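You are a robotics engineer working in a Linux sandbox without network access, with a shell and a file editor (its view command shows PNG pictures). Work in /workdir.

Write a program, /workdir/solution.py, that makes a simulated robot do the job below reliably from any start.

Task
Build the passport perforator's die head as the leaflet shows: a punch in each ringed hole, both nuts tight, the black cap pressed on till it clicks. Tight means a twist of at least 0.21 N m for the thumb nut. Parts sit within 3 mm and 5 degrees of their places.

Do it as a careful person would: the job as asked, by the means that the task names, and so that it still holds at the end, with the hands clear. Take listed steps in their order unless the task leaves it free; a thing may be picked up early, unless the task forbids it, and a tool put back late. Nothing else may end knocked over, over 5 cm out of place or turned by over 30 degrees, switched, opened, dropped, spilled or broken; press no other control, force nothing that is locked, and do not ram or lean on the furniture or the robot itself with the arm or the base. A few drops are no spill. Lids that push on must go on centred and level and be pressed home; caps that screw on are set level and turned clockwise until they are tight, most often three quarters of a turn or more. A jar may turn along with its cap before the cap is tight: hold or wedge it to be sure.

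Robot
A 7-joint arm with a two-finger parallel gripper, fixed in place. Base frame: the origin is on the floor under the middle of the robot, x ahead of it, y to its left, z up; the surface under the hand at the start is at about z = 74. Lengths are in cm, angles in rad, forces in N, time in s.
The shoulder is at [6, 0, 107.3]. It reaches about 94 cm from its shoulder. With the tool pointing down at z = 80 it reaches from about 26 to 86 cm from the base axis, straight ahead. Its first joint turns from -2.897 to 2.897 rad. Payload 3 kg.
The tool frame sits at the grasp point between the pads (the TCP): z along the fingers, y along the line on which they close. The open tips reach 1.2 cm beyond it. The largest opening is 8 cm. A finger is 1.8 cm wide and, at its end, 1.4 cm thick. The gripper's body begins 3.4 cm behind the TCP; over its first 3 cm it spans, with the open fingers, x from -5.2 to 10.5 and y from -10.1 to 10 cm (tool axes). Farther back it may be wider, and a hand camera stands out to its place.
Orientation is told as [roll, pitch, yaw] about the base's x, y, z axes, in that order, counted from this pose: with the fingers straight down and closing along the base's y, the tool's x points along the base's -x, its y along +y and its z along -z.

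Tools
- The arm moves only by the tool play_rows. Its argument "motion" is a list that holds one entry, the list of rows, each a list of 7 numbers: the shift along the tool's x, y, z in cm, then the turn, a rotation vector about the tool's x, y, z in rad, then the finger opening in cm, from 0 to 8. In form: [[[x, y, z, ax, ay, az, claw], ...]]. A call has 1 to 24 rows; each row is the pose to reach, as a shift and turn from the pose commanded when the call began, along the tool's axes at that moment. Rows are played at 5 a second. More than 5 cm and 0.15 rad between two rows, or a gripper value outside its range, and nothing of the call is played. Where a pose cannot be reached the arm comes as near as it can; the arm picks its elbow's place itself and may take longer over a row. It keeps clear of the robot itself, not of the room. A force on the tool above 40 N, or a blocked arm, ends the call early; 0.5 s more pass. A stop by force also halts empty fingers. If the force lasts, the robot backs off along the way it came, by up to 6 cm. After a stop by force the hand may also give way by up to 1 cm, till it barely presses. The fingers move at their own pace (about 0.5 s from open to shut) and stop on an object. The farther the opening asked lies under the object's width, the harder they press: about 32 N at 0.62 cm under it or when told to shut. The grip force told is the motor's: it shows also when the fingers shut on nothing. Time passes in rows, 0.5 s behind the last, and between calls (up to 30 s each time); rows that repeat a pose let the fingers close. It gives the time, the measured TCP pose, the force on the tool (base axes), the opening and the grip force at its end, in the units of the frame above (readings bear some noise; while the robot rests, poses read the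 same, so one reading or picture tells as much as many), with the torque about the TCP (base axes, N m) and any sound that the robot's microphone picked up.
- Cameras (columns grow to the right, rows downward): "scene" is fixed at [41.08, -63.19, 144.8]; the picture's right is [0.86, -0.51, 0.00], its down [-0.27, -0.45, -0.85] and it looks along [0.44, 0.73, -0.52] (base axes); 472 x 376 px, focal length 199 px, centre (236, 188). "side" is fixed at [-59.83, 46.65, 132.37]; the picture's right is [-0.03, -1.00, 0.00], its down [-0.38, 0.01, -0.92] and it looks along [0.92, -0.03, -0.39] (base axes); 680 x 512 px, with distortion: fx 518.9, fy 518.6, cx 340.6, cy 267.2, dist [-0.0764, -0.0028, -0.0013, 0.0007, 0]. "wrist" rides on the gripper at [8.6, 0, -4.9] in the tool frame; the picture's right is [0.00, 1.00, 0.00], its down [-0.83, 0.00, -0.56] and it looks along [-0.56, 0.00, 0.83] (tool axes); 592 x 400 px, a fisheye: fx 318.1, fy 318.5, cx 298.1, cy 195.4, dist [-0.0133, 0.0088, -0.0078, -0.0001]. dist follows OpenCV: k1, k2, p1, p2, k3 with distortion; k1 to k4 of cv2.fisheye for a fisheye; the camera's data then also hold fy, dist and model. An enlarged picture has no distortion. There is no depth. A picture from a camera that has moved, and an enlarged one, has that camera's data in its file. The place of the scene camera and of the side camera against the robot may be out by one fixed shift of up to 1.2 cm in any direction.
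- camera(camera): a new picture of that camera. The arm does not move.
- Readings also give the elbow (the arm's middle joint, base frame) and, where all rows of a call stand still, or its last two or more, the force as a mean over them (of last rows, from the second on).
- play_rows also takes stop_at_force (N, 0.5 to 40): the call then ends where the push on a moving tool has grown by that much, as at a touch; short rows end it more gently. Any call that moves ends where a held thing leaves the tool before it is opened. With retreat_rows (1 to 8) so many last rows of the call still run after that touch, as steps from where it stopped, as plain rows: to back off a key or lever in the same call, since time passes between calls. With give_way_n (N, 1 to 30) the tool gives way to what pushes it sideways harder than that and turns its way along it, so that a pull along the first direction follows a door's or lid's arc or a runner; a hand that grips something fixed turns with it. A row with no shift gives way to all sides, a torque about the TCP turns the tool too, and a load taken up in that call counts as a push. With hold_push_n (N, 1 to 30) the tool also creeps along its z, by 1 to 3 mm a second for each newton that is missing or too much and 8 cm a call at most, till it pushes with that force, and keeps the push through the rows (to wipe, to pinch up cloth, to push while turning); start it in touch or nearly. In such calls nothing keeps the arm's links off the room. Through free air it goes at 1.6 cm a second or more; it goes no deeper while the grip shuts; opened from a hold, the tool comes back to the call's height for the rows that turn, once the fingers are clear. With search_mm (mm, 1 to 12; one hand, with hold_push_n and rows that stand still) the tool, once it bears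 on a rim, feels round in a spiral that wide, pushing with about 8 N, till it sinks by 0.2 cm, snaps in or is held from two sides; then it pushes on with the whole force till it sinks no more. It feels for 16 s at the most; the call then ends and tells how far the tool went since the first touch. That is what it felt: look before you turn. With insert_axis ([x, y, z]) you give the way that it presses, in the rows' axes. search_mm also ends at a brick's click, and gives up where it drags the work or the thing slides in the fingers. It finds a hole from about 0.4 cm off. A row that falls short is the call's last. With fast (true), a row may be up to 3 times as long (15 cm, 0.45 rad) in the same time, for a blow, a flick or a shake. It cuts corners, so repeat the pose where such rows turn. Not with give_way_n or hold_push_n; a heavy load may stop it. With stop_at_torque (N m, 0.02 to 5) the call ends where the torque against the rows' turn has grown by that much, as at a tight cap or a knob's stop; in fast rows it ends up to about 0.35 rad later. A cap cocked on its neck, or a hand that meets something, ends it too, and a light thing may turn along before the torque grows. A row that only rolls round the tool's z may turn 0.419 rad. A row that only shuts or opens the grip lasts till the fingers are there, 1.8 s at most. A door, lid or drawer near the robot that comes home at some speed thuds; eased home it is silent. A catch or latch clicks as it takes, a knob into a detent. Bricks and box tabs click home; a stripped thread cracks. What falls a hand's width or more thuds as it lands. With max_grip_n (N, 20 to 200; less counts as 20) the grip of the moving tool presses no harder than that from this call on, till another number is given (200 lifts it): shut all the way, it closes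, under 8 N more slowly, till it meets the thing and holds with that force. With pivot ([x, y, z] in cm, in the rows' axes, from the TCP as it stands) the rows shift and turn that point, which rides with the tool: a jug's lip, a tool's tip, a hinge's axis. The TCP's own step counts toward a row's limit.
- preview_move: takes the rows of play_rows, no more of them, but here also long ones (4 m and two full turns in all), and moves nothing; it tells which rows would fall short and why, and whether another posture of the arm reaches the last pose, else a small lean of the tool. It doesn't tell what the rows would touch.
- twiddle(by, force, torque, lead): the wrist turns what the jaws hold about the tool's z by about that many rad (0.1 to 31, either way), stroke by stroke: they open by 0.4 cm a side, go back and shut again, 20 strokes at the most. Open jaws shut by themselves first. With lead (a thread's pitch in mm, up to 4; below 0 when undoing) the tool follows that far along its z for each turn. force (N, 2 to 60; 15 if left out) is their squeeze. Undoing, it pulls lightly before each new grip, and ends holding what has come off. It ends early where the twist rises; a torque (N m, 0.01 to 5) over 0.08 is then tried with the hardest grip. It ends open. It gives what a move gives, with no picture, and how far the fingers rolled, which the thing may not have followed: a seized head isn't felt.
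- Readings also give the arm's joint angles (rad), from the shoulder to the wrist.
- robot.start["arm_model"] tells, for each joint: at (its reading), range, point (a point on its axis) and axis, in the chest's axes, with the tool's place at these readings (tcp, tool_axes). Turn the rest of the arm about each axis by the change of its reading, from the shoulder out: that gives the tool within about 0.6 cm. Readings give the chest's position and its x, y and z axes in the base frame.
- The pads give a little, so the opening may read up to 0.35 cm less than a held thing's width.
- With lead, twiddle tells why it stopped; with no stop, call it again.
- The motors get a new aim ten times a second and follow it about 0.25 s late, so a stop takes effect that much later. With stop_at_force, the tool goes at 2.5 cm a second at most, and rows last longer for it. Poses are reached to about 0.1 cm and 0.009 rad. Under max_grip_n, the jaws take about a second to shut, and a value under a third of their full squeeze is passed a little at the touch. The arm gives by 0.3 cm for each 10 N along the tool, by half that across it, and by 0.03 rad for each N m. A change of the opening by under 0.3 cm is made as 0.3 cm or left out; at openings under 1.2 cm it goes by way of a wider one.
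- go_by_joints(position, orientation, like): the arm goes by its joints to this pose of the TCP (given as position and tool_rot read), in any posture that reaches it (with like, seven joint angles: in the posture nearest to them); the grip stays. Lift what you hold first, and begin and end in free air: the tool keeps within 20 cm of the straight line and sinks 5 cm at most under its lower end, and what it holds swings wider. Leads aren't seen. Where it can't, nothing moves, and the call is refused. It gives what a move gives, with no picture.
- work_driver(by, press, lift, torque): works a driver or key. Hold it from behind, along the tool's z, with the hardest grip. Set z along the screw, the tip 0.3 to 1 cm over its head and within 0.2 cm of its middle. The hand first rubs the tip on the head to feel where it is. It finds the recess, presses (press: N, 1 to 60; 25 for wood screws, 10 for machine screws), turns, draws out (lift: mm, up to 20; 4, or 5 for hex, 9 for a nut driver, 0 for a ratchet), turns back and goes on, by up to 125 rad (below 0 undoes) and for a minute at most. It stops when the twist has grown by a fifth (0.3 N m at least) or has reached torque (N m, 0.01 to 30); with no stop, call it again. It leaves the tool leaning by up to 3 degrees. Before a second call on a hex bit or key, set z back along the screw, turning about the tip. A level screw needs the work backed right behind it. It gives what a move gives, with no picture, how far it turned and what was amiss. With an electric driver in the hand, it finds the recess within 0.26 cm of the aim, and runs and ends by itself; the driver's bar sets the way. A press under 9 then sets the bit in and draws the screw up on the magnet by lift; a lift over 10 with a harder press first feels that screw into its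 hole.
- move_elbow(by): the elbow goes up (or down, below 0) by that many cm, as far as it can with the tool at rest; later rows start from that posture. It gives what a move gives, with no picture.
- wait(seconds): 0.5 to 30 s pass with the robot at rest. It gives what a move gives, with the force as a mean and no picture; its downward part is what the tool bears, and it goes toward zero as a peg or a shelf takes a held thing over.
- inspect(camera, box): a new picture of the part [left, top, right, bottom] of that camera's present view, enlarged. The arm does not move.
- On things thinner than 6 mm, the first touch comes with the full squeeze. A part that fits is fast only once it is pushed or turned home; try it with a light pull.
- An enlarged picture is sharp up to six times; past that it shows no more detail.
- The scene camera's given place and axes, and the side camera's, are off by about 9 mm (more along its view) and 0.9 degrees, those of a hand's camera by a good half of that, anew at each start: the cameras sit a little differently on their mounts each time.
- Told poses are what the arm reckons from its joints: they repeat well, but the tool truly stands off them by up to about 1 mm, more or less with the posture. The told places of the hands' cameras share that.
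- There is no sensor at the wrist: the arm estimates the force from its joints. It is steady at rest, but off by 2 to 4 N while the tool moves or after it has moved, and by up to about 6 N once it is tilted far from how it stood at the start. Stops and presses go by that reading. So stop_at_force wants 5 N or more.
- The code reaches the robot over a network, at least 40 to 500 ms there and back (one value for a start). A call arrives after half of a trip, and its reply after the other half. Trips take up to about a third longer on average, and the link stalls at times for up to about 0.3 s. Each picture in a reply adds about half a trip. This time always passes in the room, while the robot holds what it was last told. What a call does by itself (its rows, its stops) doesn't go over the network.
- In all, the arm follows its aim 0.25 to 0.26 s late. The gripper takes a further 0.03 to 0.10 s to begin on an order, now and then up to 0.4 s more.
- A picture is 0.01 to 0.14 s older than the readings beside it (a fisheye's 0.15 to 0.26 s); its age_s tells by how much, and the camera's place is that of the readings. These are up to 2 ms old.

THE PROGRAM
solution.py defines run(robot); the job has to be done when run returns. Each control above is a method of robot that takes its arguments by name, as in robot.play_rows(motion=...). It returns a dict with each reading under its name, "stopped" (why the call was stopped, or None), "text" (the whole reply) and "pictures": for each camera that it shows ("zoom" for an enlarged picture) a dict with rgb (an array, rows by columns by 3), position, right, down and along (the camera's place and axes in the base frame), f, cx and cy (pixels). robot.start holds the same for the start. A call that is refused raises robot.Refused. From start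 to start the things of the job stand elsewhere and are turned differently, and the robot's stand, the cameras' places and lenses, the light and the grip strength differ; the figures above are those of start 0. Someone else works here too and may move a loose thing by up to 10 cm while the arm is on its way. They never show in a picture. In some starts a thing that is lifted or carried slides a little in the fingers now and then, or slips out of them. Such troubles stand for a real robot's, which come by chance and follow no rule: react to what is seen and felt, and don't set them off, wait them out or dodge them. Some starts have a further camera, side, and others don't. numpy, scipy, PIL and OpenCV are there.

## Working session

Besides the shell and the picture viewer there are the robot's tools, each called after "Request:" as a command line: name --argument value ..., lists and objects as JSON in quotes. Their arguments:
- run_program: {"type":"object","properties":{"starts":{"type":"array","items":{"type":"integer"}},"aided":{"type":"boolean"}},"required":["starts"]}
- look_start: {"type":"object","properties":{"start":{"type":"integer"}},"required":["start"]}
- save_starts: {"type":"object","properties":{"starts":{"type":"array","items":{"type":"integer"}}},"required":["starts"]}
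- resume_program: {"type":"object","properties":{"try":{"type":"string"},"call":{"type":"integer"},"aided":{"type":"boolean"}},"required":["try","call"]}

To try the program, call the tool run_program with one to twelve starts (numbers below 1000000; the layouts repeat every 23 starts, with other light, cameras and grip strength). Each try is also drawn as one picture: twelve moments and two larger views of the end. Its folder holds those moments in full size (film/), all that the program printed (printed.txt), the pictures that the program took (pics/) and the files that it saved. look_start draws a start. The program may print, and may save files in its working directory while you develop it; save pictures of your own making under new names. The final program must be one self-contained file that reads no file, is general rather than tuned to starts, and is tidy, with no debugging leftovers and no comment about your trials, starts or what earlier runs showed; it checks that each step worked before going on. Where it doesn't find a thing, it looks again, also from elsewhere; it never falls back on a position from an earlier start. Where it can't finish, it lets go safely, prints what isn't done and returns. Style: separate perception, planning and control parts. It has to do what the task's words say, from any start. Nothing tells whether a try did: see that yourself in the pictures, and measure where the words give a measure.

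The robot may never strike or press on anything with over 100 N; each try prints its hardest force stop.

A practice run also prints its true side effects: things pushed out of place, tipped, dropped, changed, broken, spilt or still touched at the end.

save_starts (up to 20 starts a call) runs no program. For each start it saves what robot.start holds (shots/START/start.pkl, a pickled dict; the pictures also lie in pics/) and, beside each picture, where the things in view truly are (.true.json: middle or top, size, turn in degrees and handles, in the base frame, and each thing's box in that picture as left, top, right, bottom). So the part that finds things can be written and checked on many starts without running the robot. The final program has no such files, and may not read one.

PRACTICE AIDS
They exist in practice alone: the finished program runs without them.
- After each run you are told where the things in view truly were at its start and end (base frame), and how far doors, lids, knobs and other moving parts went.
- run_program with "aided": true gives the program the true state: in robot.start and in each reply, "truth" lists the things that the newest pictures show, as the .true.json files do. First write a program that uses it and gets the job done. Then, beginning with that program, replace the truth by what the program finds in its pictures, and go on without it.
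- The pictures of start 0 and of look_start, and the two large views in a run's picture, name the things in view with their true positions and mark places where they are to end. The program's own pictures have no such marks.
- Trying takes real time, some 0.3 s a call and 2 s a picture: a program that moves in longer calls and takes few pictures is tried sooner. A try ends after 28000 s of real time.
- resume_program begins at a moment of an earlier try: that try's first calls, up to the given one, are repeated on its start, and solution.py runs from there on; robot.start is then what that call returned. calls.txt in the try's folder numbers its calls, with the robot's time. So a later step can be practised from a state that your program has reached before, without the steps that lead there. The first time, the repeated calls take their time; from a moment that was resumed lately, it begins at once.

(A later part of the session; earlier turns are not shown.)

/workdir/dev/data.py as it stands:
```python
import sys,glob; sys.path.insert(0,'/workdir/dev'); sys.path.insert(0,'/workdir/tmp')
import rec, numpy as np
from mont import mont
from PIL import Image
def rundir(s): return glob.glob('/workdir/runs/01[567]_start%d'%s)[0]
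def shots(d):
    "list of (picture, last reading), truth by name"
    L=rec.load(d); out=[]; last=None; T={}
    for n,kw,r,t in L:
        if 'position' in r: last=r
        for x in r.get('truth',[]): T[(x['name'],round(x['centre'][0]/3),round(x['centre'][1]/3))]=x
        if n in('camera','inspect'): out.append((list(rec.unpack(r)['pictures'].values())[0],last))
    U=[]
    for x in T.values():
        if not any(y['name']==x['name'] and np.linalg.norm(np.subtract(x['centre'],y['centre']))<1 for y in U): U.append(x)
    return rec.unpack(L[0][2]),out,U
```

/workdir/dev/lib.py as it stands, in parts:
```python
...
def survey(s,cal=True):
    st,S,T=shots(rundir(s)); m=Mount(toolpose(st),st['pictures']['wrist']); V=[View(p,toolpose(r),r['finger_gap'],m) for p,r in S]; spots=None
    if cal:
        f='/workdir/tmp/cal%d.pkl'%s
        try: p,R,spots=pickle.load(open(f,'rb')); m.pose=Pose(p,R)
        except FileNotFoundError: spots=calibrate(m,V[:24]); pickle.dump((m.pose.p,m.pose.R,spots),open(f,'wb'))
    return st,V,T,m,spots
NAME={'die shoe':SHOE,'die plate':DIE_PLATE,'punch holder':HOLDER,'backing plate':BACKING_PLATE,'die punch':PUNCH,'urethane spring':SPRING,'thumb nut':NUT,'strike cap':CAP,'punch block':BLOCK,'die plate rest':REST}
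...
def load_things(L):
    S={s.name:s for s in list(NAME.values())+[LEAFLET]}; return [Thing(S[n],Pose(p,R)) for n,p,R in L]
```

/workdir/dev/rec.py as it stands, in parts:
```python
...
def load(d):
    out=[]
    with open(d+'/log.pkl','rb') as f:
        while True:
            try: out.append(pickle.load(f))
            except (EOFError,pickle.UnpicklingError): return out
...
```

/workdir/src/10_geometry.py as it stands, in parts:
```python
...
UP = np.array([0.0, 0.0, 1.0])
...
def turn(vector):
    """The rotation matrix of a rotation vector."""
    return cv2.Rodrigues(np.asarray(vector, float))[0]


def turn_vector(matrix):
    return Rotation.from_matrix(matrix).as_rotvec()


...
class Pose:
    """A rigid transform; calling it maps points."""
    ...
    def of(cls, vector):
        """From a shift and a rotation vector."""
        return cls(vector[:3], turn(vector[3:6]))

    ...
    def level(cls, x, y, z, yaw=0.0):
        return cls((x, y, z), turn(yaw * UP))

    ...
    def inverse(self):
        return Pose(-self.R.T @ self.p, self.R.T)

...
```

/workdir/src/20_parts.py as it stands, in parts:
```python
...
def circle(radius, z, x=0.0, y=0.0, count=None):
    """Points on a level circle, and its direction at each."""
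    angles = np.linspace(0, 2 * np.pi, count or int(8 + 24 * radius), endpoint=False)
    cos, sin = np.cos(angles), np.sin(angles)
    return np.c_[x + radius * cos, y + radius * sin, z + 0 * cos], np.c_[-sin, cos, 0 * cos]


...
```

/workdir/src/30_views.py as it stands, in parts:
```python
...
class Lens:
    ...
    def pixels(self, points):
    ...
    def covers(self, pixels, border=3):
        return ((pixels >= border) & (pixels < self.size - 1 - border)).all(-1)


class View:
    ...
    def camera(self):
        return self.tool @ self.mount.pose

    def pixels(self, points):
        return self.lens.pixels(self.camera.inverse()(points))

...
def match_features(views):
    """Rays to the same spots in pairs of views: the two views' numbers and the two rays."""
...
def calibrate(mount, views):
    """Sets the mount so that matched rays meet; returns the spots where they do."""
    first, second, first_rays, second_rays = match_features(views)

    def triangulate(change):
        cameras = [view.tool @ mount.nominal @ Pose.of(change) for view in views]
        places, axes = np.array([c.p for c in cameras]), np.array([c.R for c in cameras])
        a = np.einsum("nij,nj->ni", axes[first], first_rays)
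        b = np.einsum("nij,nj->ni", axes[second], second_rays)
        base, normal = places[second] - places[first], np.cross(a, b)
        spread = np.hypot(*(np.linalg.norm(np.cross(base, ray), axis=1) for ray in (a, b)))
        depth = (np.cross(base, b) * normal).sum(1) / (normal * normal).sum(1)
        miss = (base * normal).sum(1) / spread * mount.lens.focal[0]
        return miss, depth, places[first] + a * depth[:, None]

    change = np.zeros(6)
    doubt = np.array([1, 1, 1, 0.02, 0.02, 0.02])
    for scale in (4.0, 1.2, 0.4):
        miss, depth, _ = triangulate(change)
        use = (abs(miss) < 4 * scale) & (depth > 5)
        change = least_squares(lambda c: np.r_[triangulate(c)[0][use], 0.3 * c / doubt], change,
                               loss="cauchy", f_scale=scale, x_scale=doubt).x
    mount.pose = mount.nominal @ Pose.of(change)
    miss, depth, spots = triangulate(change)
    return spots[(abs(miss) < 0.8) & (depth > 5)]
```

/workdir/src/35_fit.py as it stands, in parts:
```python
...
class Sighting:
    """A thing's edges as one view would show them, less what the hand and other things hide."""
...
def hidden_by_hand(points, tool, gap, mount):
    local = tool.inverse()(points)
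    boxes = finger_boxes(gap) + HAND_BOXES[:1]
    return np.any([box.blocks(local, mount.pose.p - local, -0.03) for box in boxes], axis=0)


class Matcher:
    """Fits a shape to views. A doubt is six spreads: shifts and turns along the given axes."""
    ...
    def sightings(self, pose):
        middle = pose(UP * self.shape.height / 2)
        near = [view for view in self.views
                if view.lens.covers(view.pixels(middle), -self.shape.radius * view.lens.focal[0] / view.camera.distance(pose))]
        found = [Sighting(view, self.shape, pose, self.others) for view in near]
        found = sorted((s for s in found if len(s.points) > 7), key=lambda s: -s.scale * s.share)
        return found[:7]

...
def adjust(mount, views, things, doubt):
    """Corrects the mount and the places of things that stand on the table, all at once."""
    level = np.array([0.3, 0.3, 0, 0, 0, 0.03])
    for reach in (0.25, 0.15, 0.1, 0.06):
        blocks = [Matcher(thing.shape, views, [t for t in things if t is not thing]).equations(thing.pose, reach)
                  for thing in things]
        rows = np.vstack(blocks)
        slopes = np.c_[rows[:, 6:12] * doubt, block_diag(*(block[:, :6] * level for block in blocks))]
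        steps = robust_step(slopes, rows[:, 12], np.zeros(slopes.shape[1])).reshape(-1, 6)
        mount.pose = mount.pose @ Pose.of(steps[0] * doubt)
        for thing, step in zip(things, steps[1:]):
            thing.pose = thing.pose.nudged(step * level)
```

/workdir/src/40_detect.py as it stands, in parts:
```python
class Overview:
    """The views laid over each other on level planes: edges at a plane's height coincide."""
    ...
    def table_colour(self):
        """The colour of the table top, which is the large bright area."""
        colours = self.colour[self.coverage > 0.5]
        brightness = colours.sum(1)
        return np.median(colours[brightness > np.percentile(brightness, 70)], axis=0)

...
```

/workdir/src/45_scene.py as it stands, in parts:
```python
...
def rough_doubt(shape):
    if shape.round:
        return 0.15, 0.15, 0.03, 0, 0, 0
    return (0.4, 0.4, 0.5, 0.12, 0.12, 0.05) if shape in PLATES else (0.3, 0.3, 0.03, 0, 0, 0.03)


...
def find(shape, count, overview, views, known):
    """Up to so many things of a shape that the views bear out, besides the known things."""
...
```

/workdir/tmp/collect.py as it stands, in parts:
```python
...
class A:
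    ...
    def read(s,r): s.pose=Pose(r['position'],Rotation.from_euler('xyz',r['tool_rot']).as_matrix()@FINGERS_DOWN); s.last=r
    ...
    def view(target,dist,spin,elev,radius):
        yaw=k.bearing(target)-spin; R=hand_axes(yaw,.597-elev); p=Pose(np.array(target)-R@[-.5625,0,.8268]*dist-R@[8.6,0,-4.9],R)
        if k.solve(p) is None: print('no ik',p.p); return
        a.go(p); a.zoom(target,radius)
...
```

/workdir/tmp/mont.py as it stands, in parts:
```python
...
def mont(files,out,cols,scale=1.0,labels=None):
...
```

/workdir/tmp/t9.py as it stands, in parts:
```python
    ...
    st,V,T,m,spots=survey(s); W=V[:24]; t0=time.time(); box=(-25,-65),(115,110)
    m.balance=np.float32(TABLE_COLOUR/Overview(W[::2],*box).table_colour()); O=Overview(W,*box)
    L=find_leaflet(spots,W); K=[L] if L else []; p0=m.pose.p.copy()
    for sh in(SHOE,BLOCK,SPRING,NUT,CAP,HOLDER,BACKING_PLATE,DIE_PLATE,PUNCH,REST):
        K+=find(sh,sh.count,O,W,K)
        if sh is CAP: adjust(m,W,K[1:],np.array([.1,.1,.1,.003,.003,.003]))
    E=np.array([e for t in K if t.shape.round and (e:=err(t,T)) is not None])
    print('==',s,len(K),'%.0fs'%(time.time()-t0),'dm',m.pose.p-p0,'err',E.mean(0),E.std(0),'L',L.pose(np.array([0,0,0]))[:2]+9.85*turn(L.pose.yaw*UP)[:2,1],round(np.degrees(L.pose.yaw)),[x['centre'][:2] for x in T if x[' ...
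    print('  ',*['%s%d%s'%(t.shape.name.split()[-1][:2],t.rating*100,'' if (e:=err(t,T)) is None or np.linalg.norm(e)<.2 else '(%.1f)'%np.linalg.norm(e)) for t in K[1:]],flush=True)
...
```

```bash
cd /workdir; cat > tmp/t10.py <<'EOF'
import sys; sys.path.insert(0,'/workdir/dev')
from lib import *
for s in map(int,sys.argv[1:]):
    st,V,T,m,spots=survey(s); d=m.nominal.inverse()@m.pose
    first,second,a,b=match_features(V[:24])
    print(s,'change',d.p,turn_vector(d.R),'matches',len(first),'inl',len(spots),'leaf',((spots[:,2]>76)&(spots[:,2]<101)).sum(),'table',(abs(spots[:,2]-74.5)<1.5).sum(),'floor',(abs(spots[:,2])<6).sum())
EOF
python tmp/t10.py $(seq 0 22)
```

```text
0 change [-0.106  0.603  0.365] [ 0.011 -0.003 -0.005] matches 1707 inl 871 leaf 280 table 125 floor 353
1 change [ 0.244  0.209 -0.584] [-0.009 -0.005  0.003] matches 2047 inl 897 leaf 321 table 58 floor 300
2 change [ 0.15   0.065 -0.117] [-0.002  0.007  0.   ] matches 1718 inl 781 leaf 357 table 105 floor 218
3 change [-0.087  0.211 -1.285] [ 0.001 -0.006  0.   ] matches 1657 inl 627 leaf 202 table 143 floor 174
4 change [-0.27  -0.323 -0.767] [-0.011  0.006 -0.003] matches 1626 inl 575 leaf 191 table 191 floor 74
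5 change [-0.267  0.181 -0.874] [-0.004  0.001  0.001] matches 1999 inl 812 leaf 251 table 133 floor 285
6 change [0.236 0.051 0.831] [ 0.003  0.008 -0.   ] matches 1716 inl 664 leaf 240 table 76 floor 248
7 change [-0.206  0.113 -0.386] [-0.     0.001 -0.003] matches 1580 inl 630 leaf 252 table 83 floor 198
8 change [ 0.399 -0.081  0.263] [0.002 0.004 0.006] matches 1631 inl 726 leaf 324 table 134 floor 161
9 change [ 0.582  0.175 -0.188] [-0.     0.001  0.009] matches 1937 inl 663 leaf 101 table 193 floor 239
10 change [ 0.503  0.049 -0.073] [-0.005  0.003  0.005] matches 1954 inl 835 leaf 249 table 210 floor 245
11 change [ 0.115  0.414 -0.846] [-0.001  0.002  0.003] matches 1769 inl 666 leaf 168 table 157 floor 265
12 change [ 0.522  0.305 -0.204] [0.    0.001 0.016] matches 1821 inl 711 leaf 282 table 66 floor 236
13 change [-0.134  0.047  0.105] [ 0.005 -0.006  0.007] matches 1941 inl 726 leaf 264 table 120 floor 173
14 change [-0.188  0.383  0.574] [ 0.002  0.002 -0.002] matches 1874 inl 656 leaf 211 table 173 floor 116
15 change [ 0.246 -0.61  -0.235] [-0.006  0.002 -0.003] matches 1850 inl 616 leaf 221 table 179 floor 100
16 change [ 0.464 -0.5   -0.581] [-0.005 -0.009 -0.004] matches 1779 inl 607 leaf 217 table 162 floor 109
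17 change [-0.03   0.251  0.726] [ 0.01   0.004 -0.004] matches 2230 inl 685 leaf 199 table 156 floor 129
18 change [ 0.377  0.397 -0.258] [-0.015 -0.001  0.002] matches 1720 inl 725 leaf 320 table 107 floor 158
19 change [ 0.011  0.235 -0.07 ] [-0.003  0.007 -0.   ] matches 1462 inl 568 leaf 294 table 103 floor 90
20 change [-0.036 -0.269  0.109] [-0.005 -0.001  0.002] matches 1733 inl 685 leaf 329 table 122 floor 126
21 change [0.626 0.167 0.91 ] [ 0.001  0.002 -0.   ] matches 1924 inl 725 leaf 296 table 101 floor 229
22 change [-0.519 -0.043  0.194] [-0.001 -0.006 -0.   ] matches 1958 inl 725 leaf 265 table 149 floor 161
```

```bash
cd /workdir; cat > tmp/t10.py <<'EOF'
import sys; sys.path.insert(0,'/workdir/dev')
from lib import *
for s in map(int,sys.argv[1:]):
    st,V,T,m,spots=survey(s); print('==',s)
    for x in [x for x in T if x['name'] in('urethane spring',)]:
        sh=NAME[x['name']]; p=Pose.level(*x['centre'][:2],74); out=[]
        for i,v in enumerate(V[:24]):
            M=Matcher(sh,[v]); S=M.sightings(p)
            if S and S[0].share>.8:
                q,sup=M.fit(p,(.5,.5,0,0,0,0)); out.append('%d:%.2f,%.2f'%(i,*(q.p-p.p)[:2]))
        print(*out)
    first,second,a,b=match_features(V[:24]); C=[v.camera for v in V]
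    A=np.array([C[i].R@r for i,r in zip(first,a)]); B=np.array([C[i].R@r for i,r in zip(second,b)]); base=np.array([C[j].p-C[i].p for i,j in zip(first,second)])
    miss=(base*np.cross(A,B)).sum(1)/np.hypot(*(np.linalg.norm(np.cross(base,r),axis=1) for r in(A,B)))*318
    for u,w in((0,0),(1,1),(2,2),(0,1),(1,2),(0,2)):
        k=(first//8==u)&(second//8==w); print((u,w),k.sum(),np.histogram(abs(miss[k]),[0,.5,1,2,4,8,16])[0],end='; ')
    print()
EOF
python tmp/t10.py 0 1 4 12 17 22
```

```text
== 0
3:-0.06,0.03 4:-0.03,-0.07 5:-0.02,-0.12 6:-0.08,-0.09 7:0.01,0.02 10:-0.03,-0.05 11:0.10,-0.02 12:-0.03,0.07 21:-0.01,0.02 23:0.08,-0.00
2:-0.04,0.12 3:-0.17,-0.06 4:-0.17,0.02 5:-0.07,-0.02 6:-0.14,-0.02 11:-0.04,0.03 12:-0.05,-0.05 13:0.01,-0.00 19:0.04,0.01 20:-0.07,0.08 21:-0.05,-0.09 22:-0.17,0.03
(0, 0) 419 [186  33  20  17  27  37]; (1, 1) 155 [51 13  4 12 12 17]; (2, 2) 149 [46 26 12  2  9  3]; (0, 1) 408 [145  48  11  14  13  19]; (1, 2) 576 [268  76  34  16  13  21]; (0, 2) 0 [0 0 0 0 0 0]; 
== 1
1:0.17,0.69 2:0.04,0.39 3:0.07,0.02 4:0.31,-0.28 5:0.51,-0.43 11:-0.20,-0.57 12:-0.51,-0.07 13:-0.48,0.51 15:0.09,1.34 19:-0.76,-0.37
3:-0.11,1.19 4:0.14,0.88 5:0.39,0.64 6:0.81,0.59 7:1.07,0.61 10:0.04,0.19 11:-0.38,0.53 21:-0.01,-0.26 22:0.73,-0.48 23:1.39,-0.38
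(0, 0) 488 [182  54  24  16  37  40]; (1, 1) 193 [51 17 16 24 23 18]; (2, 2) 208 [86 30 15 12  9 11]; (0, 1) 551 [175  47  40  14  20  24]; (1, 2) 607 [220  64  44  26  21  30]; (0, 2) 0 [0 0 0 0 0 0]; 
== 4
3:-0.08,-0.43 4:-0.29,-0.37 6:-0.69,-0.28 11:0.09,-0.12 12:0.17,-0.36 18:0.56,-0.70 19:0.44,-0.24 20:0.11,0.14 21:-0.17,0.45 22:-0.59,0.51
2:-0.29,-0.75 3:-0.17,-0.46 4:-0.36,-0.37 5:-0.54,-0.16 6:-0.78,-0.23 11:0.03,-0.10 12:0.12,-0.34 18:0.46,-0.53 19:0.38,-0.20 20:0.06,0.14 21:-0.24,0.48 22:-0.62,0.51
(0, 0) 351 [129  30  16  18  21  26]; (1, 1) 155 [49 11  3 11 15 12]; (2, 2) 205 [47 19  7 14  6 16]; (0, 1) 390 [98 26 12  9 11 24]; (1, 2) 525 [190  33  19  22  20  33]; (0, 2) 0 [0 0 0 0 0 0]; 
== 12
2:-0.22,0.65 3:-0.24,0.29 4:-0.01,0.01 5:0.24,-0.27 6:0.63,-0.36 10:-0.24,-0.79 11:-0.69,-0.33 12:-0.93,0.28 13:-0.84,0.87 14:-0.61,1.52 15:-0.24,1.86
1:0.11,1.02 2:0.12,0.76 3:0.09,0.43 4:0.33,0.11 5:0.57,-0.13 6:0.98,-0.22 11:-0.30,-0.19 12:-0.55,0.41 19:-0.95,0.10 20:-0.52,-0.64
(0, 0) 447 [176  26  22  31  29  43]; (1, 1) 177 [52 15  9 17  7 14]; (2, 2) 211 [54 18  4  6 12 18]; (0, 1) 431 [165  33  17  13   9  19]; (1, 2) 555 [159  44  18  20  21  54]; (0, 2) 0 [0 0 0 0 0 0]; 
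== 17
1:0.00,-0.96 2:0.00,-0.59 3:0.00,-0.21 4:-0.13,0.22 5:-0.54,0.43 6:-1.16,0.55 11:0.30,0.41 12:0.64,-0.18 19:0.98,0.26 20:0.59,0.95
1:0.02,-1.25 2:0.01,-0.90 3:0.00,-0.50 4:-0.11,-0.07 5:-0.51,0.10 6:-1.12,0.19 11:0.30,0.11 12:0.66,-0.47 19:1.00,-0.01 20:0.58,0.63
(0, 0) 532 [149  41  23  24  42  63]; (1, 1) 251 [47 17 13 29 22 17]; (2, 2) 222 [50 24 13  6 22 10]; (0, 1) 652 [157  39  23  14  17  52]; (1, 2) 573 [158  42  25  28  22  43]; (0, 2) 0 [0 0 0 0 0 0]; 
== 22
1:-0.23,-0.19 2:-0.11,-0.07 3:-0.09,0.09 4:-0.12,0.26 5:-0.25,0.41 6:-0.63,0.67 11:0.19,0.45 12:0.30,0.17 13:0.25,-0.16 18:0.43,-0.03 19:0.42,0.30
2:-0.35,-0.15 3:-0.42,-0.12 5:-0.61,0.23 12:-0.01,0.00 13:-0.04,-0.20 17:0.08,-0.42 18:0.13,-0.15 19:0.08,0.13 20:-0.04,0.47 21:-0.41,0.67
(0, 0) 432 [169  39  13   8  15  33]; (1, 1) 213 [63 19 10  4  8 11]; (2, 2) 199 [45 25  8  7  6 17]; (0, 1) 490 [157  44  15  14  11  30]; (1, 2) 624 [201  62  17  21  25  26]; (0, 2) 0 [0 0 0 0 0 0]; 
```

```bash
cd /workdir; cat > tmp/t10.py <<'EOF'
import sys; sys.path.insert(0,'/workdir/dev')
from lib import *
for s in map(int,sys.argv[1:]):
    st,V,T,m,spots=survey(s); print('==',s,m.lens.focal,m.lens.centre,m.lens.fisheye)
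    obs=[]
    for x in [x for x in T if x['name'] in('urethane spring','thumb nut')]:
        sh=NAME[x['name']]; p=Pose.level(*x['centre'][:2],74)
        for i,v in enumerate(V[:24]):
            M=Matcher(sh,[v]); S=M.sightings(p)
            if S and S[0].share>.8:
                q,sup=M.fit(p,(.6,.6,0,0,0,0))
                if sup>.55: obs.append((v,p(UP*sh.height*.7),v.pixels(q(UP*sh.height*.7))))
    def res(c):
        m.pose=m.nominal@Pose.of(c); return np.concatenate([(v.pixels(P)-v.lens.centre)*(1+c[6])+v.lens.centre-u for v,P,u in obs])
    d=m.nominal.inverse()@m.pose; print(' sift',d.p,turn_vector(d.R))
    r=least_squares(lambda c:res(np.r_[c,0]),np.zeros(6),loss='cauchy',x_scale=[1,1,1,.02,.02,.02]); print(' truth',r.x,np.median(abs(r.fun)))
    r=least_squares(res,np.r_[r.x,0],loss='cauchy',x_scale=[1,1,1,.02,.02,.02,.02]); print(' +focal',r.x,np.median(abs(r.fun)))
EOF
python tmp/t10.py 0 1 4 12 17 22 3
```

```text
== 0 [318.1 318.5] [298.1 195.4] [-0.013  0.009 -0.008 -0.   ]
 sift [-0.106  0.603  0.365] [ 0.011 -0.003 -0.005]
 truth [-0.006  0.587  0.264  0.01  -0.006 -0.005] 0.27621488615349676
 +focal [-0.052  0.568 -0.186  0.009 -0.005 -0.005  0.009] 0.24784291371173595
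== 1 [318.1 318.5] [298.1 195.4] [-0.013  0.009 -0.008 -0.   ]
 sift [ 0.244  0.209 -0.584] [-0.009 -0.005  0.003]
 truth [ 0.24  -0.032  0.296 -0.009 -0.005  0.003] 0.3600302535481035
 +focal [ 0.237 -0.035  0.27  -0.009 -0.005  0.003  0.001] 0.3567443554668941
== 4 [318.1 318.5] [298.1 195.4] [-0.013  0.009 -0.008 -0.   ]
 sift [-0.27  -0.323 -0.767] [-0.011  0.006 -0.003]
 truth [-0.081 -0.107 -1.345 -0.009  0.003 -0.002] 0.3073271112504301
 +focal [-0.084 -0.108 -1.413 -0.009  0.003 -0.002  0.001] 0.31552819860957015
== 12 [318.1 318.5] [298.1 195.4] [-0.013  0.009 -0.008 -0.   ]
 sift [ 0.522  0.305 -0.204] [0.    0.001 0.016]
 truth [0.461 0.021 0.689 0.    0.001 0.015] 0.26637988768678156
 +focal [ 0.462  0.022  0.7    0.     0.001  0.015 -0.   ] 0.2702677716674202
== 17 [318.1 318.5] [298.1 195.4] [-0.013  0.009 -0.008 -0.   ]
 sift [-0.03   0.251  0.726] [ 0.01   0.004 -0.004]
 truth [ 0.053  0.496 -0.331  0.009  0.003 -0.004] 0.30158437885688727
 +focal [ 0.057  0.481 -0.211  0.009  0.003 -0.004 -0.002] 0.2739729922547127
== 22 [318.1 318.5] [298.1 195.4] [-0.013  0.009 -0.008 -0.   ]
 sift [-0.519 -0.043  0.194] [-0.001 -0.006 -0.   ]
 truth [-0.21   0.157 -0.333  0.002 -0.011  0.003] 0.4378719079117275
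 +focal [-0.182  0.156 -0.524  0.002 -0.012  0.003  0.004] 0.47534753149540165
== 3 [318.1 318.5] [298.1 195.4] [-0.013  0.009 -0.008 -0.   ]
 sift [-0.087  0.211 -1.285] [ 0.001 -0.006  0.   ]
 truth [-0.03   0.312 -0.961  0.005 -0.006  0.001] 0.2614514966502952
 +focal [-0.03   0.311 -0.965  0.005 -0.006  0.001  0.   ] 0.26057487792007805
```

```bash
cd /workdir; cat > tmp/t10.py <<'EOF'
import sys; sys.path.insert(0,'/workdir/dev')
from lib import *
TR={0:[-0.006,0.587,0.264,0.01,-0.006,-0.005],1:[0.24,-0.032,0.296,-0.009,-0.005,0.003],4:[-0.081,-0.107,-1.345,-0.009,0.003,-0.002],12:[0.461,0.021,0.689,0.,0.001,0.015],17:[0.053,0.496,-0.331,0.009,0.003,-0.004],22:[-0.21,0.157,-0.333,0.002,-0.011,0.003],3:[-0.03,0.312,-0.961,0.005,-0.006,0.001]}
for s in TR:
    st,V,T,mount,spots=survey(s); views=V[:24]; d=mount.nominal.inverse()@mount.pose
    first, second, first_rays, second_rays = match_features(views)
    def triangulate(change):
        cameras = [view.tool @ mount.nominal @ Pose.of(change) for view in views]
        places, axes = np.array([c.p for c in cameras]), np.array([c.R for c in cameras])
        a = np.einsum("nij,nj->ni", axes[first], first_rays)
        b = np.einsum("nij,nj->ni", axes[second], second_rays)
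        base, normal = places[second] - places[first], np.cross(a, b)
        spread = np.hypot(*(np.linalg.norm(np.cross(base, ray), axis=1) for ray in (a, b)))
        depth = (np.cross(base, b) * normal).sum(1) / (normal * normal).sum(1)
        miss = (base * normal).sum(1) / spread * mount.lens.focal[0]
        return miss, depth, places[first] + a * depth[:, None]
    doubt=np.array([1,1,1,.02,.02,.02]); print('==',s)
    for c in(np.r_[d.p,turn_vector(d.R)],np.array(TR[s])):
        miss,depth,_=triangulate(c); use=(abs(miss)<3)&(depth>5)
        c2=least_squares(lambda c:triangulate(c)[0][use],c,loss='cauchy',f_scale=.4,x_scale=doubt).x
        m2,d2,P=triangulate(c2); k=(abs(m2)<.8)&(d2>5)
        print(c,(abs(miss)<.5).sum(),'->',c2,(abs(m2)<.5).sum(),'floor %.1f'%np.median(P[k&(abs(P[:,2])<6),2]),np.histogram(P[k,2],np.arange(72,79,.5))[0])
EOF
python tmp/t10.py
```

```text
== 0
[-0.106  0.603  0.365  0.011 -0.003 -0.005] 696 -> [-0.102  0.629  0.237  0.01  -0.003 -0.005] 700 floor 0.2 [ 0  1  4 13 18 22 17 38 37 14  2  2  4]
[-0.006  0.587  0.264  0.01  -0.006 -0.005] 632 -> [-0.101  0.63   0.232  0.01  -0.003 -0.005] 700 floor 0.2 [ 0  1  4 13 18 22 17 38 37 14  2  2  4]
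== 1
[ 0.244  0.209 -0.584 -0.009 -0.005  0.003] 713 -> [ 0.245  0.215 -0.595 -0.009 -0.005  0.003] 713 floor 0.9 [ 1  0  1  0  3  4 26 22 19 17 56 13  2]
[ 0.24  -0.032  0.296 -0.009 -0.005  0.003] 669 -> [ 0.245  0.215 -0.594 -0.009 -0.005  0.003] 710 floor 0.9 [ 1  0  1  0  3  4 26 22 19 17 56 13  2]
== 4
[-0.27  -0.323 -0.767 -0.011  0.006 -0.003] 513 -> [-0.263 -0.334 -0.727 -0.011  0.005 -0.003] 509 floor -0.6 [ 4  1 17 28 19 15 27 90  7  3  3  3  9]
[-0.081 -0.107 -1.345 -0.009  0.003 -0.002] 462 -> [-0.261 -0.33  -0.741 -0.011  0.005 -0.003] 508 floor -0.6 [ 4  1 14 30 19 14 26 90  8  4  3  3  9]
== 12
[ 0.522  0.305 -0.204  0.     0.001  0.016] 606 -> [ 0.518  0.298 -0.176  0.     0.001  0.016] 604 floor 1.3 [ 2  0  1  1  5 11 33 19 24 19 36 11  2]
[0.461 0.021 0.689 0.    0.001 0.015] 588 -> [ 0.517  0.295 -0.166  0.     0.001  0.016] 604 floor 1.3 [ 2  0  1  1  5 12 32 19 26 17 36 11  2]
== 17
[-0.03   0.251  0.726  0.01   0.004 -0.004] 561 -> [-0.033  0.256  0.71   0.01   0.004 -0.004] 561 floor -1.4 [ 3 13 25 67 20 17 18  9  4  4  3  3  5]
[ 0.053  0.496 -0.331  0.009  0.003 -0.004] 541 -> [-0.032  0.263  0.683  0.01   0.004 -0.004] 563 floor -1.4 [ 3 12 26 64 22 18 18  9  4  3  4  2  5]
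== 22
[-0.519 -0.043  0.194 -0.001 -0.006 -0.   ] 635 -> [-0.519 -0.033  0.156 -0.001 -0.006 -0.   ] 631 floor -1.0 [ 0  2 11 16 19 21 30 61 41  8  1  6  1]
[-0.21   0.157 -0.333  0.002 -0.011  0.003] 443 -> [-0.519 -0.035  0.164 -0.001 -0.006 -0.   ] 633 floor -1.0 [ 0  2 12 16 18 21 30 63 40  7  1  6  1]
== 3
[-0.087  0.211 -1.285  0.001 -0.006  0.   ] 495 -> [-0.084  0.22  -1.334  0.001 -0.006  0.   ] 496 floor 0.8 [ 0  0  0  0  8 22 75 28 22 16  9  6  3]
[-0.03   0.312 -0.961  0.005 -0.006  0.001] 441 -> [-0.083  0.219 -1.322  0.001 -0.006  0.   ] 496 floor 0.8 [ 0  0  0  0 10 20 77 26 23 15  9  6  3]
```

```bash
cd /workdir; python - <<'EOF'
s=open('src/30_views.py').read()
a=s.index('    change = np.zeros(6)\n    doubt')
s=s[:a]+'''    def errors(change):
        miss, _, spots = triangulate(change)
        return np.r_[miss[use], 0.35 * spots[on_floor, 2], 0.3 * change / doubt]

    change = np.zeros(6)
    doubt = np.array([1, 1, 1, 0.02, 0.02, 0.02])
    for scale in (4.0, 1.2, 0.5):
        miss, depth, spots = triangulate(change)
        use = (abs(miss) < 4 * scale) & (depth > 5)
        on_floor = use & (abs(spots[:, 2]) < 3 + 2 * scale)
        change = least_squares(errors, change, loss="cauchy", f_scale=scale, x_scale=doubt).x
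    mount.pose = mount.nominal @ Pose.of(change)
    miss, depth, spots = triangulate(change)
    return spots[(abs(miss) < 0.8) & (depth > 5)]
'''
s=s.replace('"""Sets the mount so that matched rays meet; returns the spots where they do."""','"""Sets the mount so that matched rays meet, those to the floor at its height; returns the spots where they do."""')
open('src/30_views.py','w').write(s)
s=open('src/35_fit.py').read()
s=s.replace("for reach in (0.25, 0.15, 0.1, 0.06):","for reach in (0.35, 0.25, 0.15, 0.1, 0.06):")
open('src/35_fit.py','w').write(s)
s=open('tmp/t9.py').read()
s=s.replace('''    m.balance=np.float32(TABLE_COLOUR/Overview(W[::2],*box).table_colour()); O=Overview(W,*box)
''','''    m.balance=np.float32(TABLE_COLOUR/Overview(W[::3],*box).table_colour()); O=Overview(W,*box); p0=m.pose.p.copy(); K=[]
    for sh in(SHOE,BLOCK,SPRING,CAP): K+=find(sh,sh.count,O,W,K)
    adjust(m,W,K,np.array([.3,.3,.3,.005,.005,.005])); O=Overview(W,*box)
''').replace("K=[L] if L else []; p0=m.pose.p.copy()","K=[L]+K").replace("for sh in(SHOE,BLOCK,SPRING,NUT,CAP,HOLDER,BACKING_PLATE,DIE_PLATE,PUNCH,REST):\n        K+=find(sh,sh.count,O,W,K)","for sh in(SHOE,BLOCK,SPRING,NUT,CAP,HOLDER,BACKING_PLATE,DIE_PLATE,PUNCH,REST):\n        n=sh.count-sum(t.shape is sh for t in K)\n        if n: K+=find(sh,n,O,W,K)").replace("        if sh is CAP: adjust(m,W,K[1:],np.array([.1,.1,.1,.003,.003,.003]))\n","")
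s=s.replace(",'L',L.pose(np.array([0,0,0]))[:2]+9.85*turn(L.pose.yaw*UP)[:2,1],round(np.degrees(L.pose.yaw)),[x['centre'][:2] for x in T if x['name']=='leaflet'])",",round(np.degrees(L.pose.yaw)))")
open('tmp/t9.py','w').write(s)
EOF
rm tmp/cal*.pkl; export OMP_NUM_THREADS=1 OPENBLAS_NUM_THREADS=1; (python tmp/t9.py $(seq 0 11) > tmp/o1 2>&1 &  python tmp/t9.py $(seq 12 22) > tmp/o2 2>&1; wait); cat tmp/o1 tmp/o2
```

```text
== 0 20 36s dm [0.035 0.009 0.046] err [-0.034  0.03   0.015] [0.034 0.047 0.021] -47
   sh58 bl79 sp73 sp72 ca73 nu68 nu43 ho55 pl59 pl69 pu55 pu53 pu51 pu50 pu49 pu48 pu46 pu45 re67
== 1 20 36s dm [-0.023 -0.026  0.071] err [0.068 0.026 0.126] [0.041 0.037 0.063] -44
   sh58(0.3) bl84 sp72(0.2) sp68(0.2) ca76 nu67(0.2) nu64(0.3) ho54(0.4) pl69(0.3) pl73(0.3) pu50 pu50 pu47 pu46 pu46 pu45 pu44 pu43 re33
== 2 20 36s dm [-0.034  0.096 -0.075] err [ 0.026  0.013 -0.053] [0.041 0.03  0.015] -45
   sh55 bl80 sp76 sp73 ca81 nu68 nu63 ho55 pl68 pl71 pu52 pu52 pu51 pu50 pu46 pu46 pu45 pu45 re33
== 3 20 35s dm [0.008 0.101 0.032] err [ 0.007 -0.031  0.015] [0.041 0.036 0.034] -45
   sh54 bl83 sp83 sp80 ca80 nu71 nu65 ho54 pl65 pl74 pu58 pu56 pu55 pu55 pu55 pu53 pu52 pu45 re72
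== 4 20 36s dm [-0.003 -0.065 -0.086] err [ 0.059  0.048 -0.094] [0.041 0.038 0.021] -45
   sh57(0.2) bl84(0.3) sp67 sp67 ca77 nu67 nu66 ho51(0.3) pl67(0.3) pl62(0.3) pu54 pu53 pu50 pu50 pu49 pu48 pu48 pu41 re60(0.3)
== 5 20 36s dm [-0.049  0.108  0.018] err [0.035 0.    0.078] [0.038 0.04  0.054] -45
   sh57 bl72 sp70 sp54 ca72 nu62 nu55 ho46 pl65 pl54 pu51 pu48 pu48 pu48 pu46 pu45 pu45 pu44 re72
== 6 20 35s dm [-0.028  0.003 -0.009] err [-0.135 -0.063  0.041] [0.034 0.038 0.042] -46
   sh59 bl86 sp87 sp78(0.2) ca83 nu67(0.2) nu63 ho54 pl63(0.2) pl72 pu57 pu57 pu57 pu56 pu56 pu55 pu54 pu52 re61
== 7 20 37s dm [-0.003  0.097  0.056] err [-0.092  0.019  0.06 ] [0.026 0.032 0.046] -44
   sh57 bl86 sp84 sp81 ca84 nu64 nu62 ho50 pl72 pl72 pu59 pu58 pu57 pu54 pu54 pu54 pu54 pu53 re35
== 8 20 36s dm [ 0.026  0.059 -0.005] err [ 0.015 -0.013 -0.029] [0.029 0.027 0.019] -43
   sh55 bl77 sp74 sp68 ca80 nu60 nu57 ho56 pl63(0.3) pl65 pu55 pu53 pu52 pu51 pu49 pu46 pu45 pu45 re42
== 9 19 35s dm [ 0.06   0.015 -0.133] err [ 0.088 -0.114 -0.098] [0.042 0.052 0.02 ] -44
   sh54(0.3) bl77 sp67 sp52(0.3) ca77 nu52(0.2) ho51(0.3) pl73(0.3) pl57(0.4) pu54 pu54 pu53(0.2) pu51 pu50 pu49 pu48 pu45(0.2) re70
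== 10 20 35s dm [ 0.214 -0.014 -0.021] err [ 0.003 -0.246 -0.068] [0.057 0.044 0.012] -45
   sh49(0.2) bl79 sp68(0.2) sp67(0.3) ca75(0.3) nu63(0.3) nu58(0.3) ho50(0.2) pl71(0.4) pl73(0.2) pu56(0.2) pu56(0.2) pu56(0.3) pu54(0.2) pu53(0.3) pu50(0.3) pu44(0.3) pu41(0.2) re69
== 11 20 34s dm [-0.065  0.16  -0.034] err [0.02  0.028 0.061] [0.035 0.033 0.047] -45
   sh58 bl86 sp79 sp79 ca70 nu68 nu65 ho51 pl67 pl70 pu58 pu55 pu55 pu53 pu51 pu49 pu49 pu41 re65
== 12 20 34s dm [ 0.119 -0.022  0.016] err [ 0.01  -0.024  0.015] [0.046 0.045 0.032] -49
   sh58 bl90 sp82 sp81 ca80 nu76 nu60 ho50 pl55 pl68 pu58 pu57 pu54 pu53 pu53 pu52 pu52 pu51 re37
== 13 20 35s dm [ 0.006 -0.026 -0.09 ] err [ 0.027  0.023 -0.054] [0.034 0.035 0.01 ] -46
   sh59 bl86 sp75 sp67 ca80 nu67 nu64 ho55 pl61(0.2) pl71 pu53 pu53 pu52 pu52 pu48 pu48 pu47 pu47 re73
== 14 20 36s dm [-0.126  0.099 -0.188] err [ 0.081  0.075 -0.084] [0.056 0.047 0.026] -90
   sh55(0.3) bl80 sp68 sp66 ca68 nu63 nu53 ho53(0.3) pl64(0.5) pl65(0.3) pu48 pu48 pu48 pu47 pu47 pu45(0.2) pu42 pu41 re65
== 15 20 36s dm [-0.094  0.084 -0.157] err [ 0.078  0.053 -0.088] [0.045 0.032 0.037] -47
   sh54(0.3) bl81 sp58 sp55 ca67 nu61(0.2) nu55 ho46(0.4) pl65(0.4) pl68(0.3) pu44 pu43 pu43 pu43 pu41 pu38 pu36 pu33 re71
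== 16 20 36s dm [-0.041  0.009 -0.198] err [-0.002  0.016 -0.084] [0.029 0.035 0.013] -45
   sh53(0.2) bl80 sp68 sp64 ca72 nu70 nu67 ho55 pl67(0.4) pl65 pu46 pu46 pu44 pu43 pu43 pu43 pu42 pu42 re67
== 17 20 36s dm [-0.145 -0.007 -0.229] err [ 0.102 -0.039 -0.079] [0.042 0.059 0.024] -50
   sh55(0.3) bl82 sp71 sp69 ca74 nu64 nu64 ho53(0.3) pl64(0.3) pl69(0.2) pu55(0.2) pu47 pu45 pu44 pu43 pu43 pu39 pu35 re66
== 18 19 35s dm [ 0.061 -0.028  0.041] err [ 0.025 -0.053  0.069] [0.04  0.048 0.041] -43
   sh54 bl82 sp78 sp78 ca79 nu71 nu70 ho52 pl69 pl74 pu52 pu52 pu50 pu49 pu48 pu45 pu42 re47
== 19 19 37s dm [ 0.028  0.02  -0.032] err [ 0.01 -0.01 -0.04] [0.034 0.035 0.019] -43
   sh54 bl79 sp74 sp66 ca71 nu68 nu67 ho54 pl61 pl65 pu54 pu49 pu49 pu47 pu47 pu46 pu42 pu37
== 20 20 37s dm [-0.107  0.073 -0.302] err [ 0.082 -0.067 -0.071] [0.044 0.044 0.028] -46
   sh51(0.4) bl78 sp50 sp49 ca61 nu68 nu43 ho56(0.4) pl73(0.4) pl62(0.3) pu45 pu42 pu41 pu41 pu41 pu41 pu39 pu35 re66
== 21 20 35s dm [ 0.028  0.164 -0.028] err [-0.068  0.036 -0.025] [0.033 0.037 0.016] -40
   sh58 bl79 sp79 sp77 ca78 nu58 nu45 ho52 pl67 pl69 pu53 pu53 pu52 pu51 pu50 pu50 pu48 pu47 re49
== 22 19 34s dm [-0.005  0.082  0.077] err [0.034 0.169 0.041] [0.039 0.042 0.042] -45
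   sh53 bl81(0.2) sp78(0.2) sp76(0.2) ca83 nu64 ho54 pl68(0.2) pl72 pu54(0.2) pu54(0.2) pu51 pu48(0.2) pu47(0.2) pu45 pu44 pu44 re40(2.4)
```

```bash
cd /workdir; sed -i 's/return 0.15, 0.15, 0.03, 0, 0, 0/return 0.15, 0.15, 0, 0, 0, 0/; s/(0.3, 0.3, 0.03, 0, 0, 0.03)/(0.3, 0.3, 0, 0, 0, 0.03)/' src/45_scene.py
cat >> dev/lib.py <<'EOF'
def scene(s):
    st,V,T,m,spots=survey(s); L,p,R,b=pickle.load(open('/workdir/tmp/scene%d.pkl'%s,'rb')); m.pose=Pose(p,R); m.balance=b
    return st,V,T,m,load_things(L)
def draw(view,things,scale=2,box=None,col=(255,0,255)):
    im=cv2.resize(view.rgb,None,fx=scale,fy=scale,interpolation=cv2.INTER_CUBIC)
    for t in things:
        S=Sighting(view,t.shape,t.pose,[o for o in things if o is not t])
        for u in (S.pixels+.5)*scale-.5: cv2.circle(im,(int(u[0]*16),int(u[1]*16)),12,col,-1,cv2.LINE_AA,4)
    if box is not None:
        c,h=box; u=((view.pixels(np.array(c,float))+.5)*scale).astype(int); h=int(h*scale); im=cv2.copyMakeBorder(im,h,h,h,h,cv2.BORDER_CONSTANT)[max(0,u[1]):u[1]+2*h,max(0,u[0]):u[0]+2*h]
    return Image.fromarray(im)
def best_view(V,c):
    c=np.array(c,float); return min((v for v in V if v.lens.covers(v.pixels(c),60) and not hidden_by_hand(c[None],v.tool,v.gap,v.mount)[0]),key=lambda v:np.linalg.norm(v.camera.p-c))
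EOF
cat > tmp/t11.py <<'EOF'
import sys; sys.path.insert(0,'/workdir/dev')
from lib import *
ims=[]
for s,n in((9,'thumb nut'),(18,'die punch'),(22,'thumb nut'),(19,'die plate rest'),(22,'die plate rest'),(1,'punch holder'),(2,'punch holder'),(7,'punch holder')):
    st,V,T,m,K=scene(s)
    for x in T:
        if x['name']==n and (n in('die plate rest','punch holder') or not any(t.shape is NAME[n] and np.linalg.norm(t.middle-x['centre'])<1 for t in K)):
            print(s,x); ims.append(draw(best_view(V[:24],x['centre']),K,1.6,(x['centre'],140)))
mont(ims,'tmp/a.png',4,1.0)
EOF
python tmp/t11.py
```

```text
9 {'name': 'thumb nut', 'centre': [82.5, 26.0, 74.7], 'size': [2.8, 2.8, 1.5], 'yaw': 153.0, 'tilt': 0, 'foot_top_z': [74.0, 75.5]}
18 {'name': 'die punch', 'centre': [82.0, 2.0, 75.9], 'size': [1.3, 1.3, 3.8], 'yaw': -6.0, 'tilt': 0, 'foot_top_z': [74.0, 77.8]}
22 {'name': 'thumb nut', 'centre': [45.6, 34.4, 75.0], 'size': [2.8, 2.8, 1.5], 'yaw': -96.0, 'tilt': 19, 'foot_top_z': [73.7, 76.2]}
19 {'name': 'die plate rest', 'centre': [30.8, 67.7, 74.7], 'size': [13.6, 25.0, 1.4], 'yaw': -41.0, 'tilt': 0, 'foot_top_z': [74.0, 75.4]}
22 {'name': 'die plate rest', 'centre': [32.9, 52.5, 74.7], 'size': [13.6, 25.0, 1.4], 'yaw': -62.0, 'tilt': 0, 'foot_top_z': [74.0, 75.4]}
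1 {'name': 'punch holder', 'centre': [12.6, 71.2, 75.9], 'size': [16.6, 5.6, 1.0], 'yaw': -45.0, 'tilt': 0, 'foot_top_z': [75.4, 76.4]}
2 {'name': 'punch holder', 'centre': [28.5, 57.5, 75.9], 'size': [16.6, 5.6, 1.0], 'yaw': -37.0, 'tilt': 0, 'foot_top_z': [75.4, 76.4]}
7 {'name': 'punch holder', 'centre': [31.8, 56.8, 75.9], 'size': [16.6, 5.6, 1.0], 'yaw': -72.0, 'tilt': 0, 'foot_top_z': [75.4, 76.4]}
```

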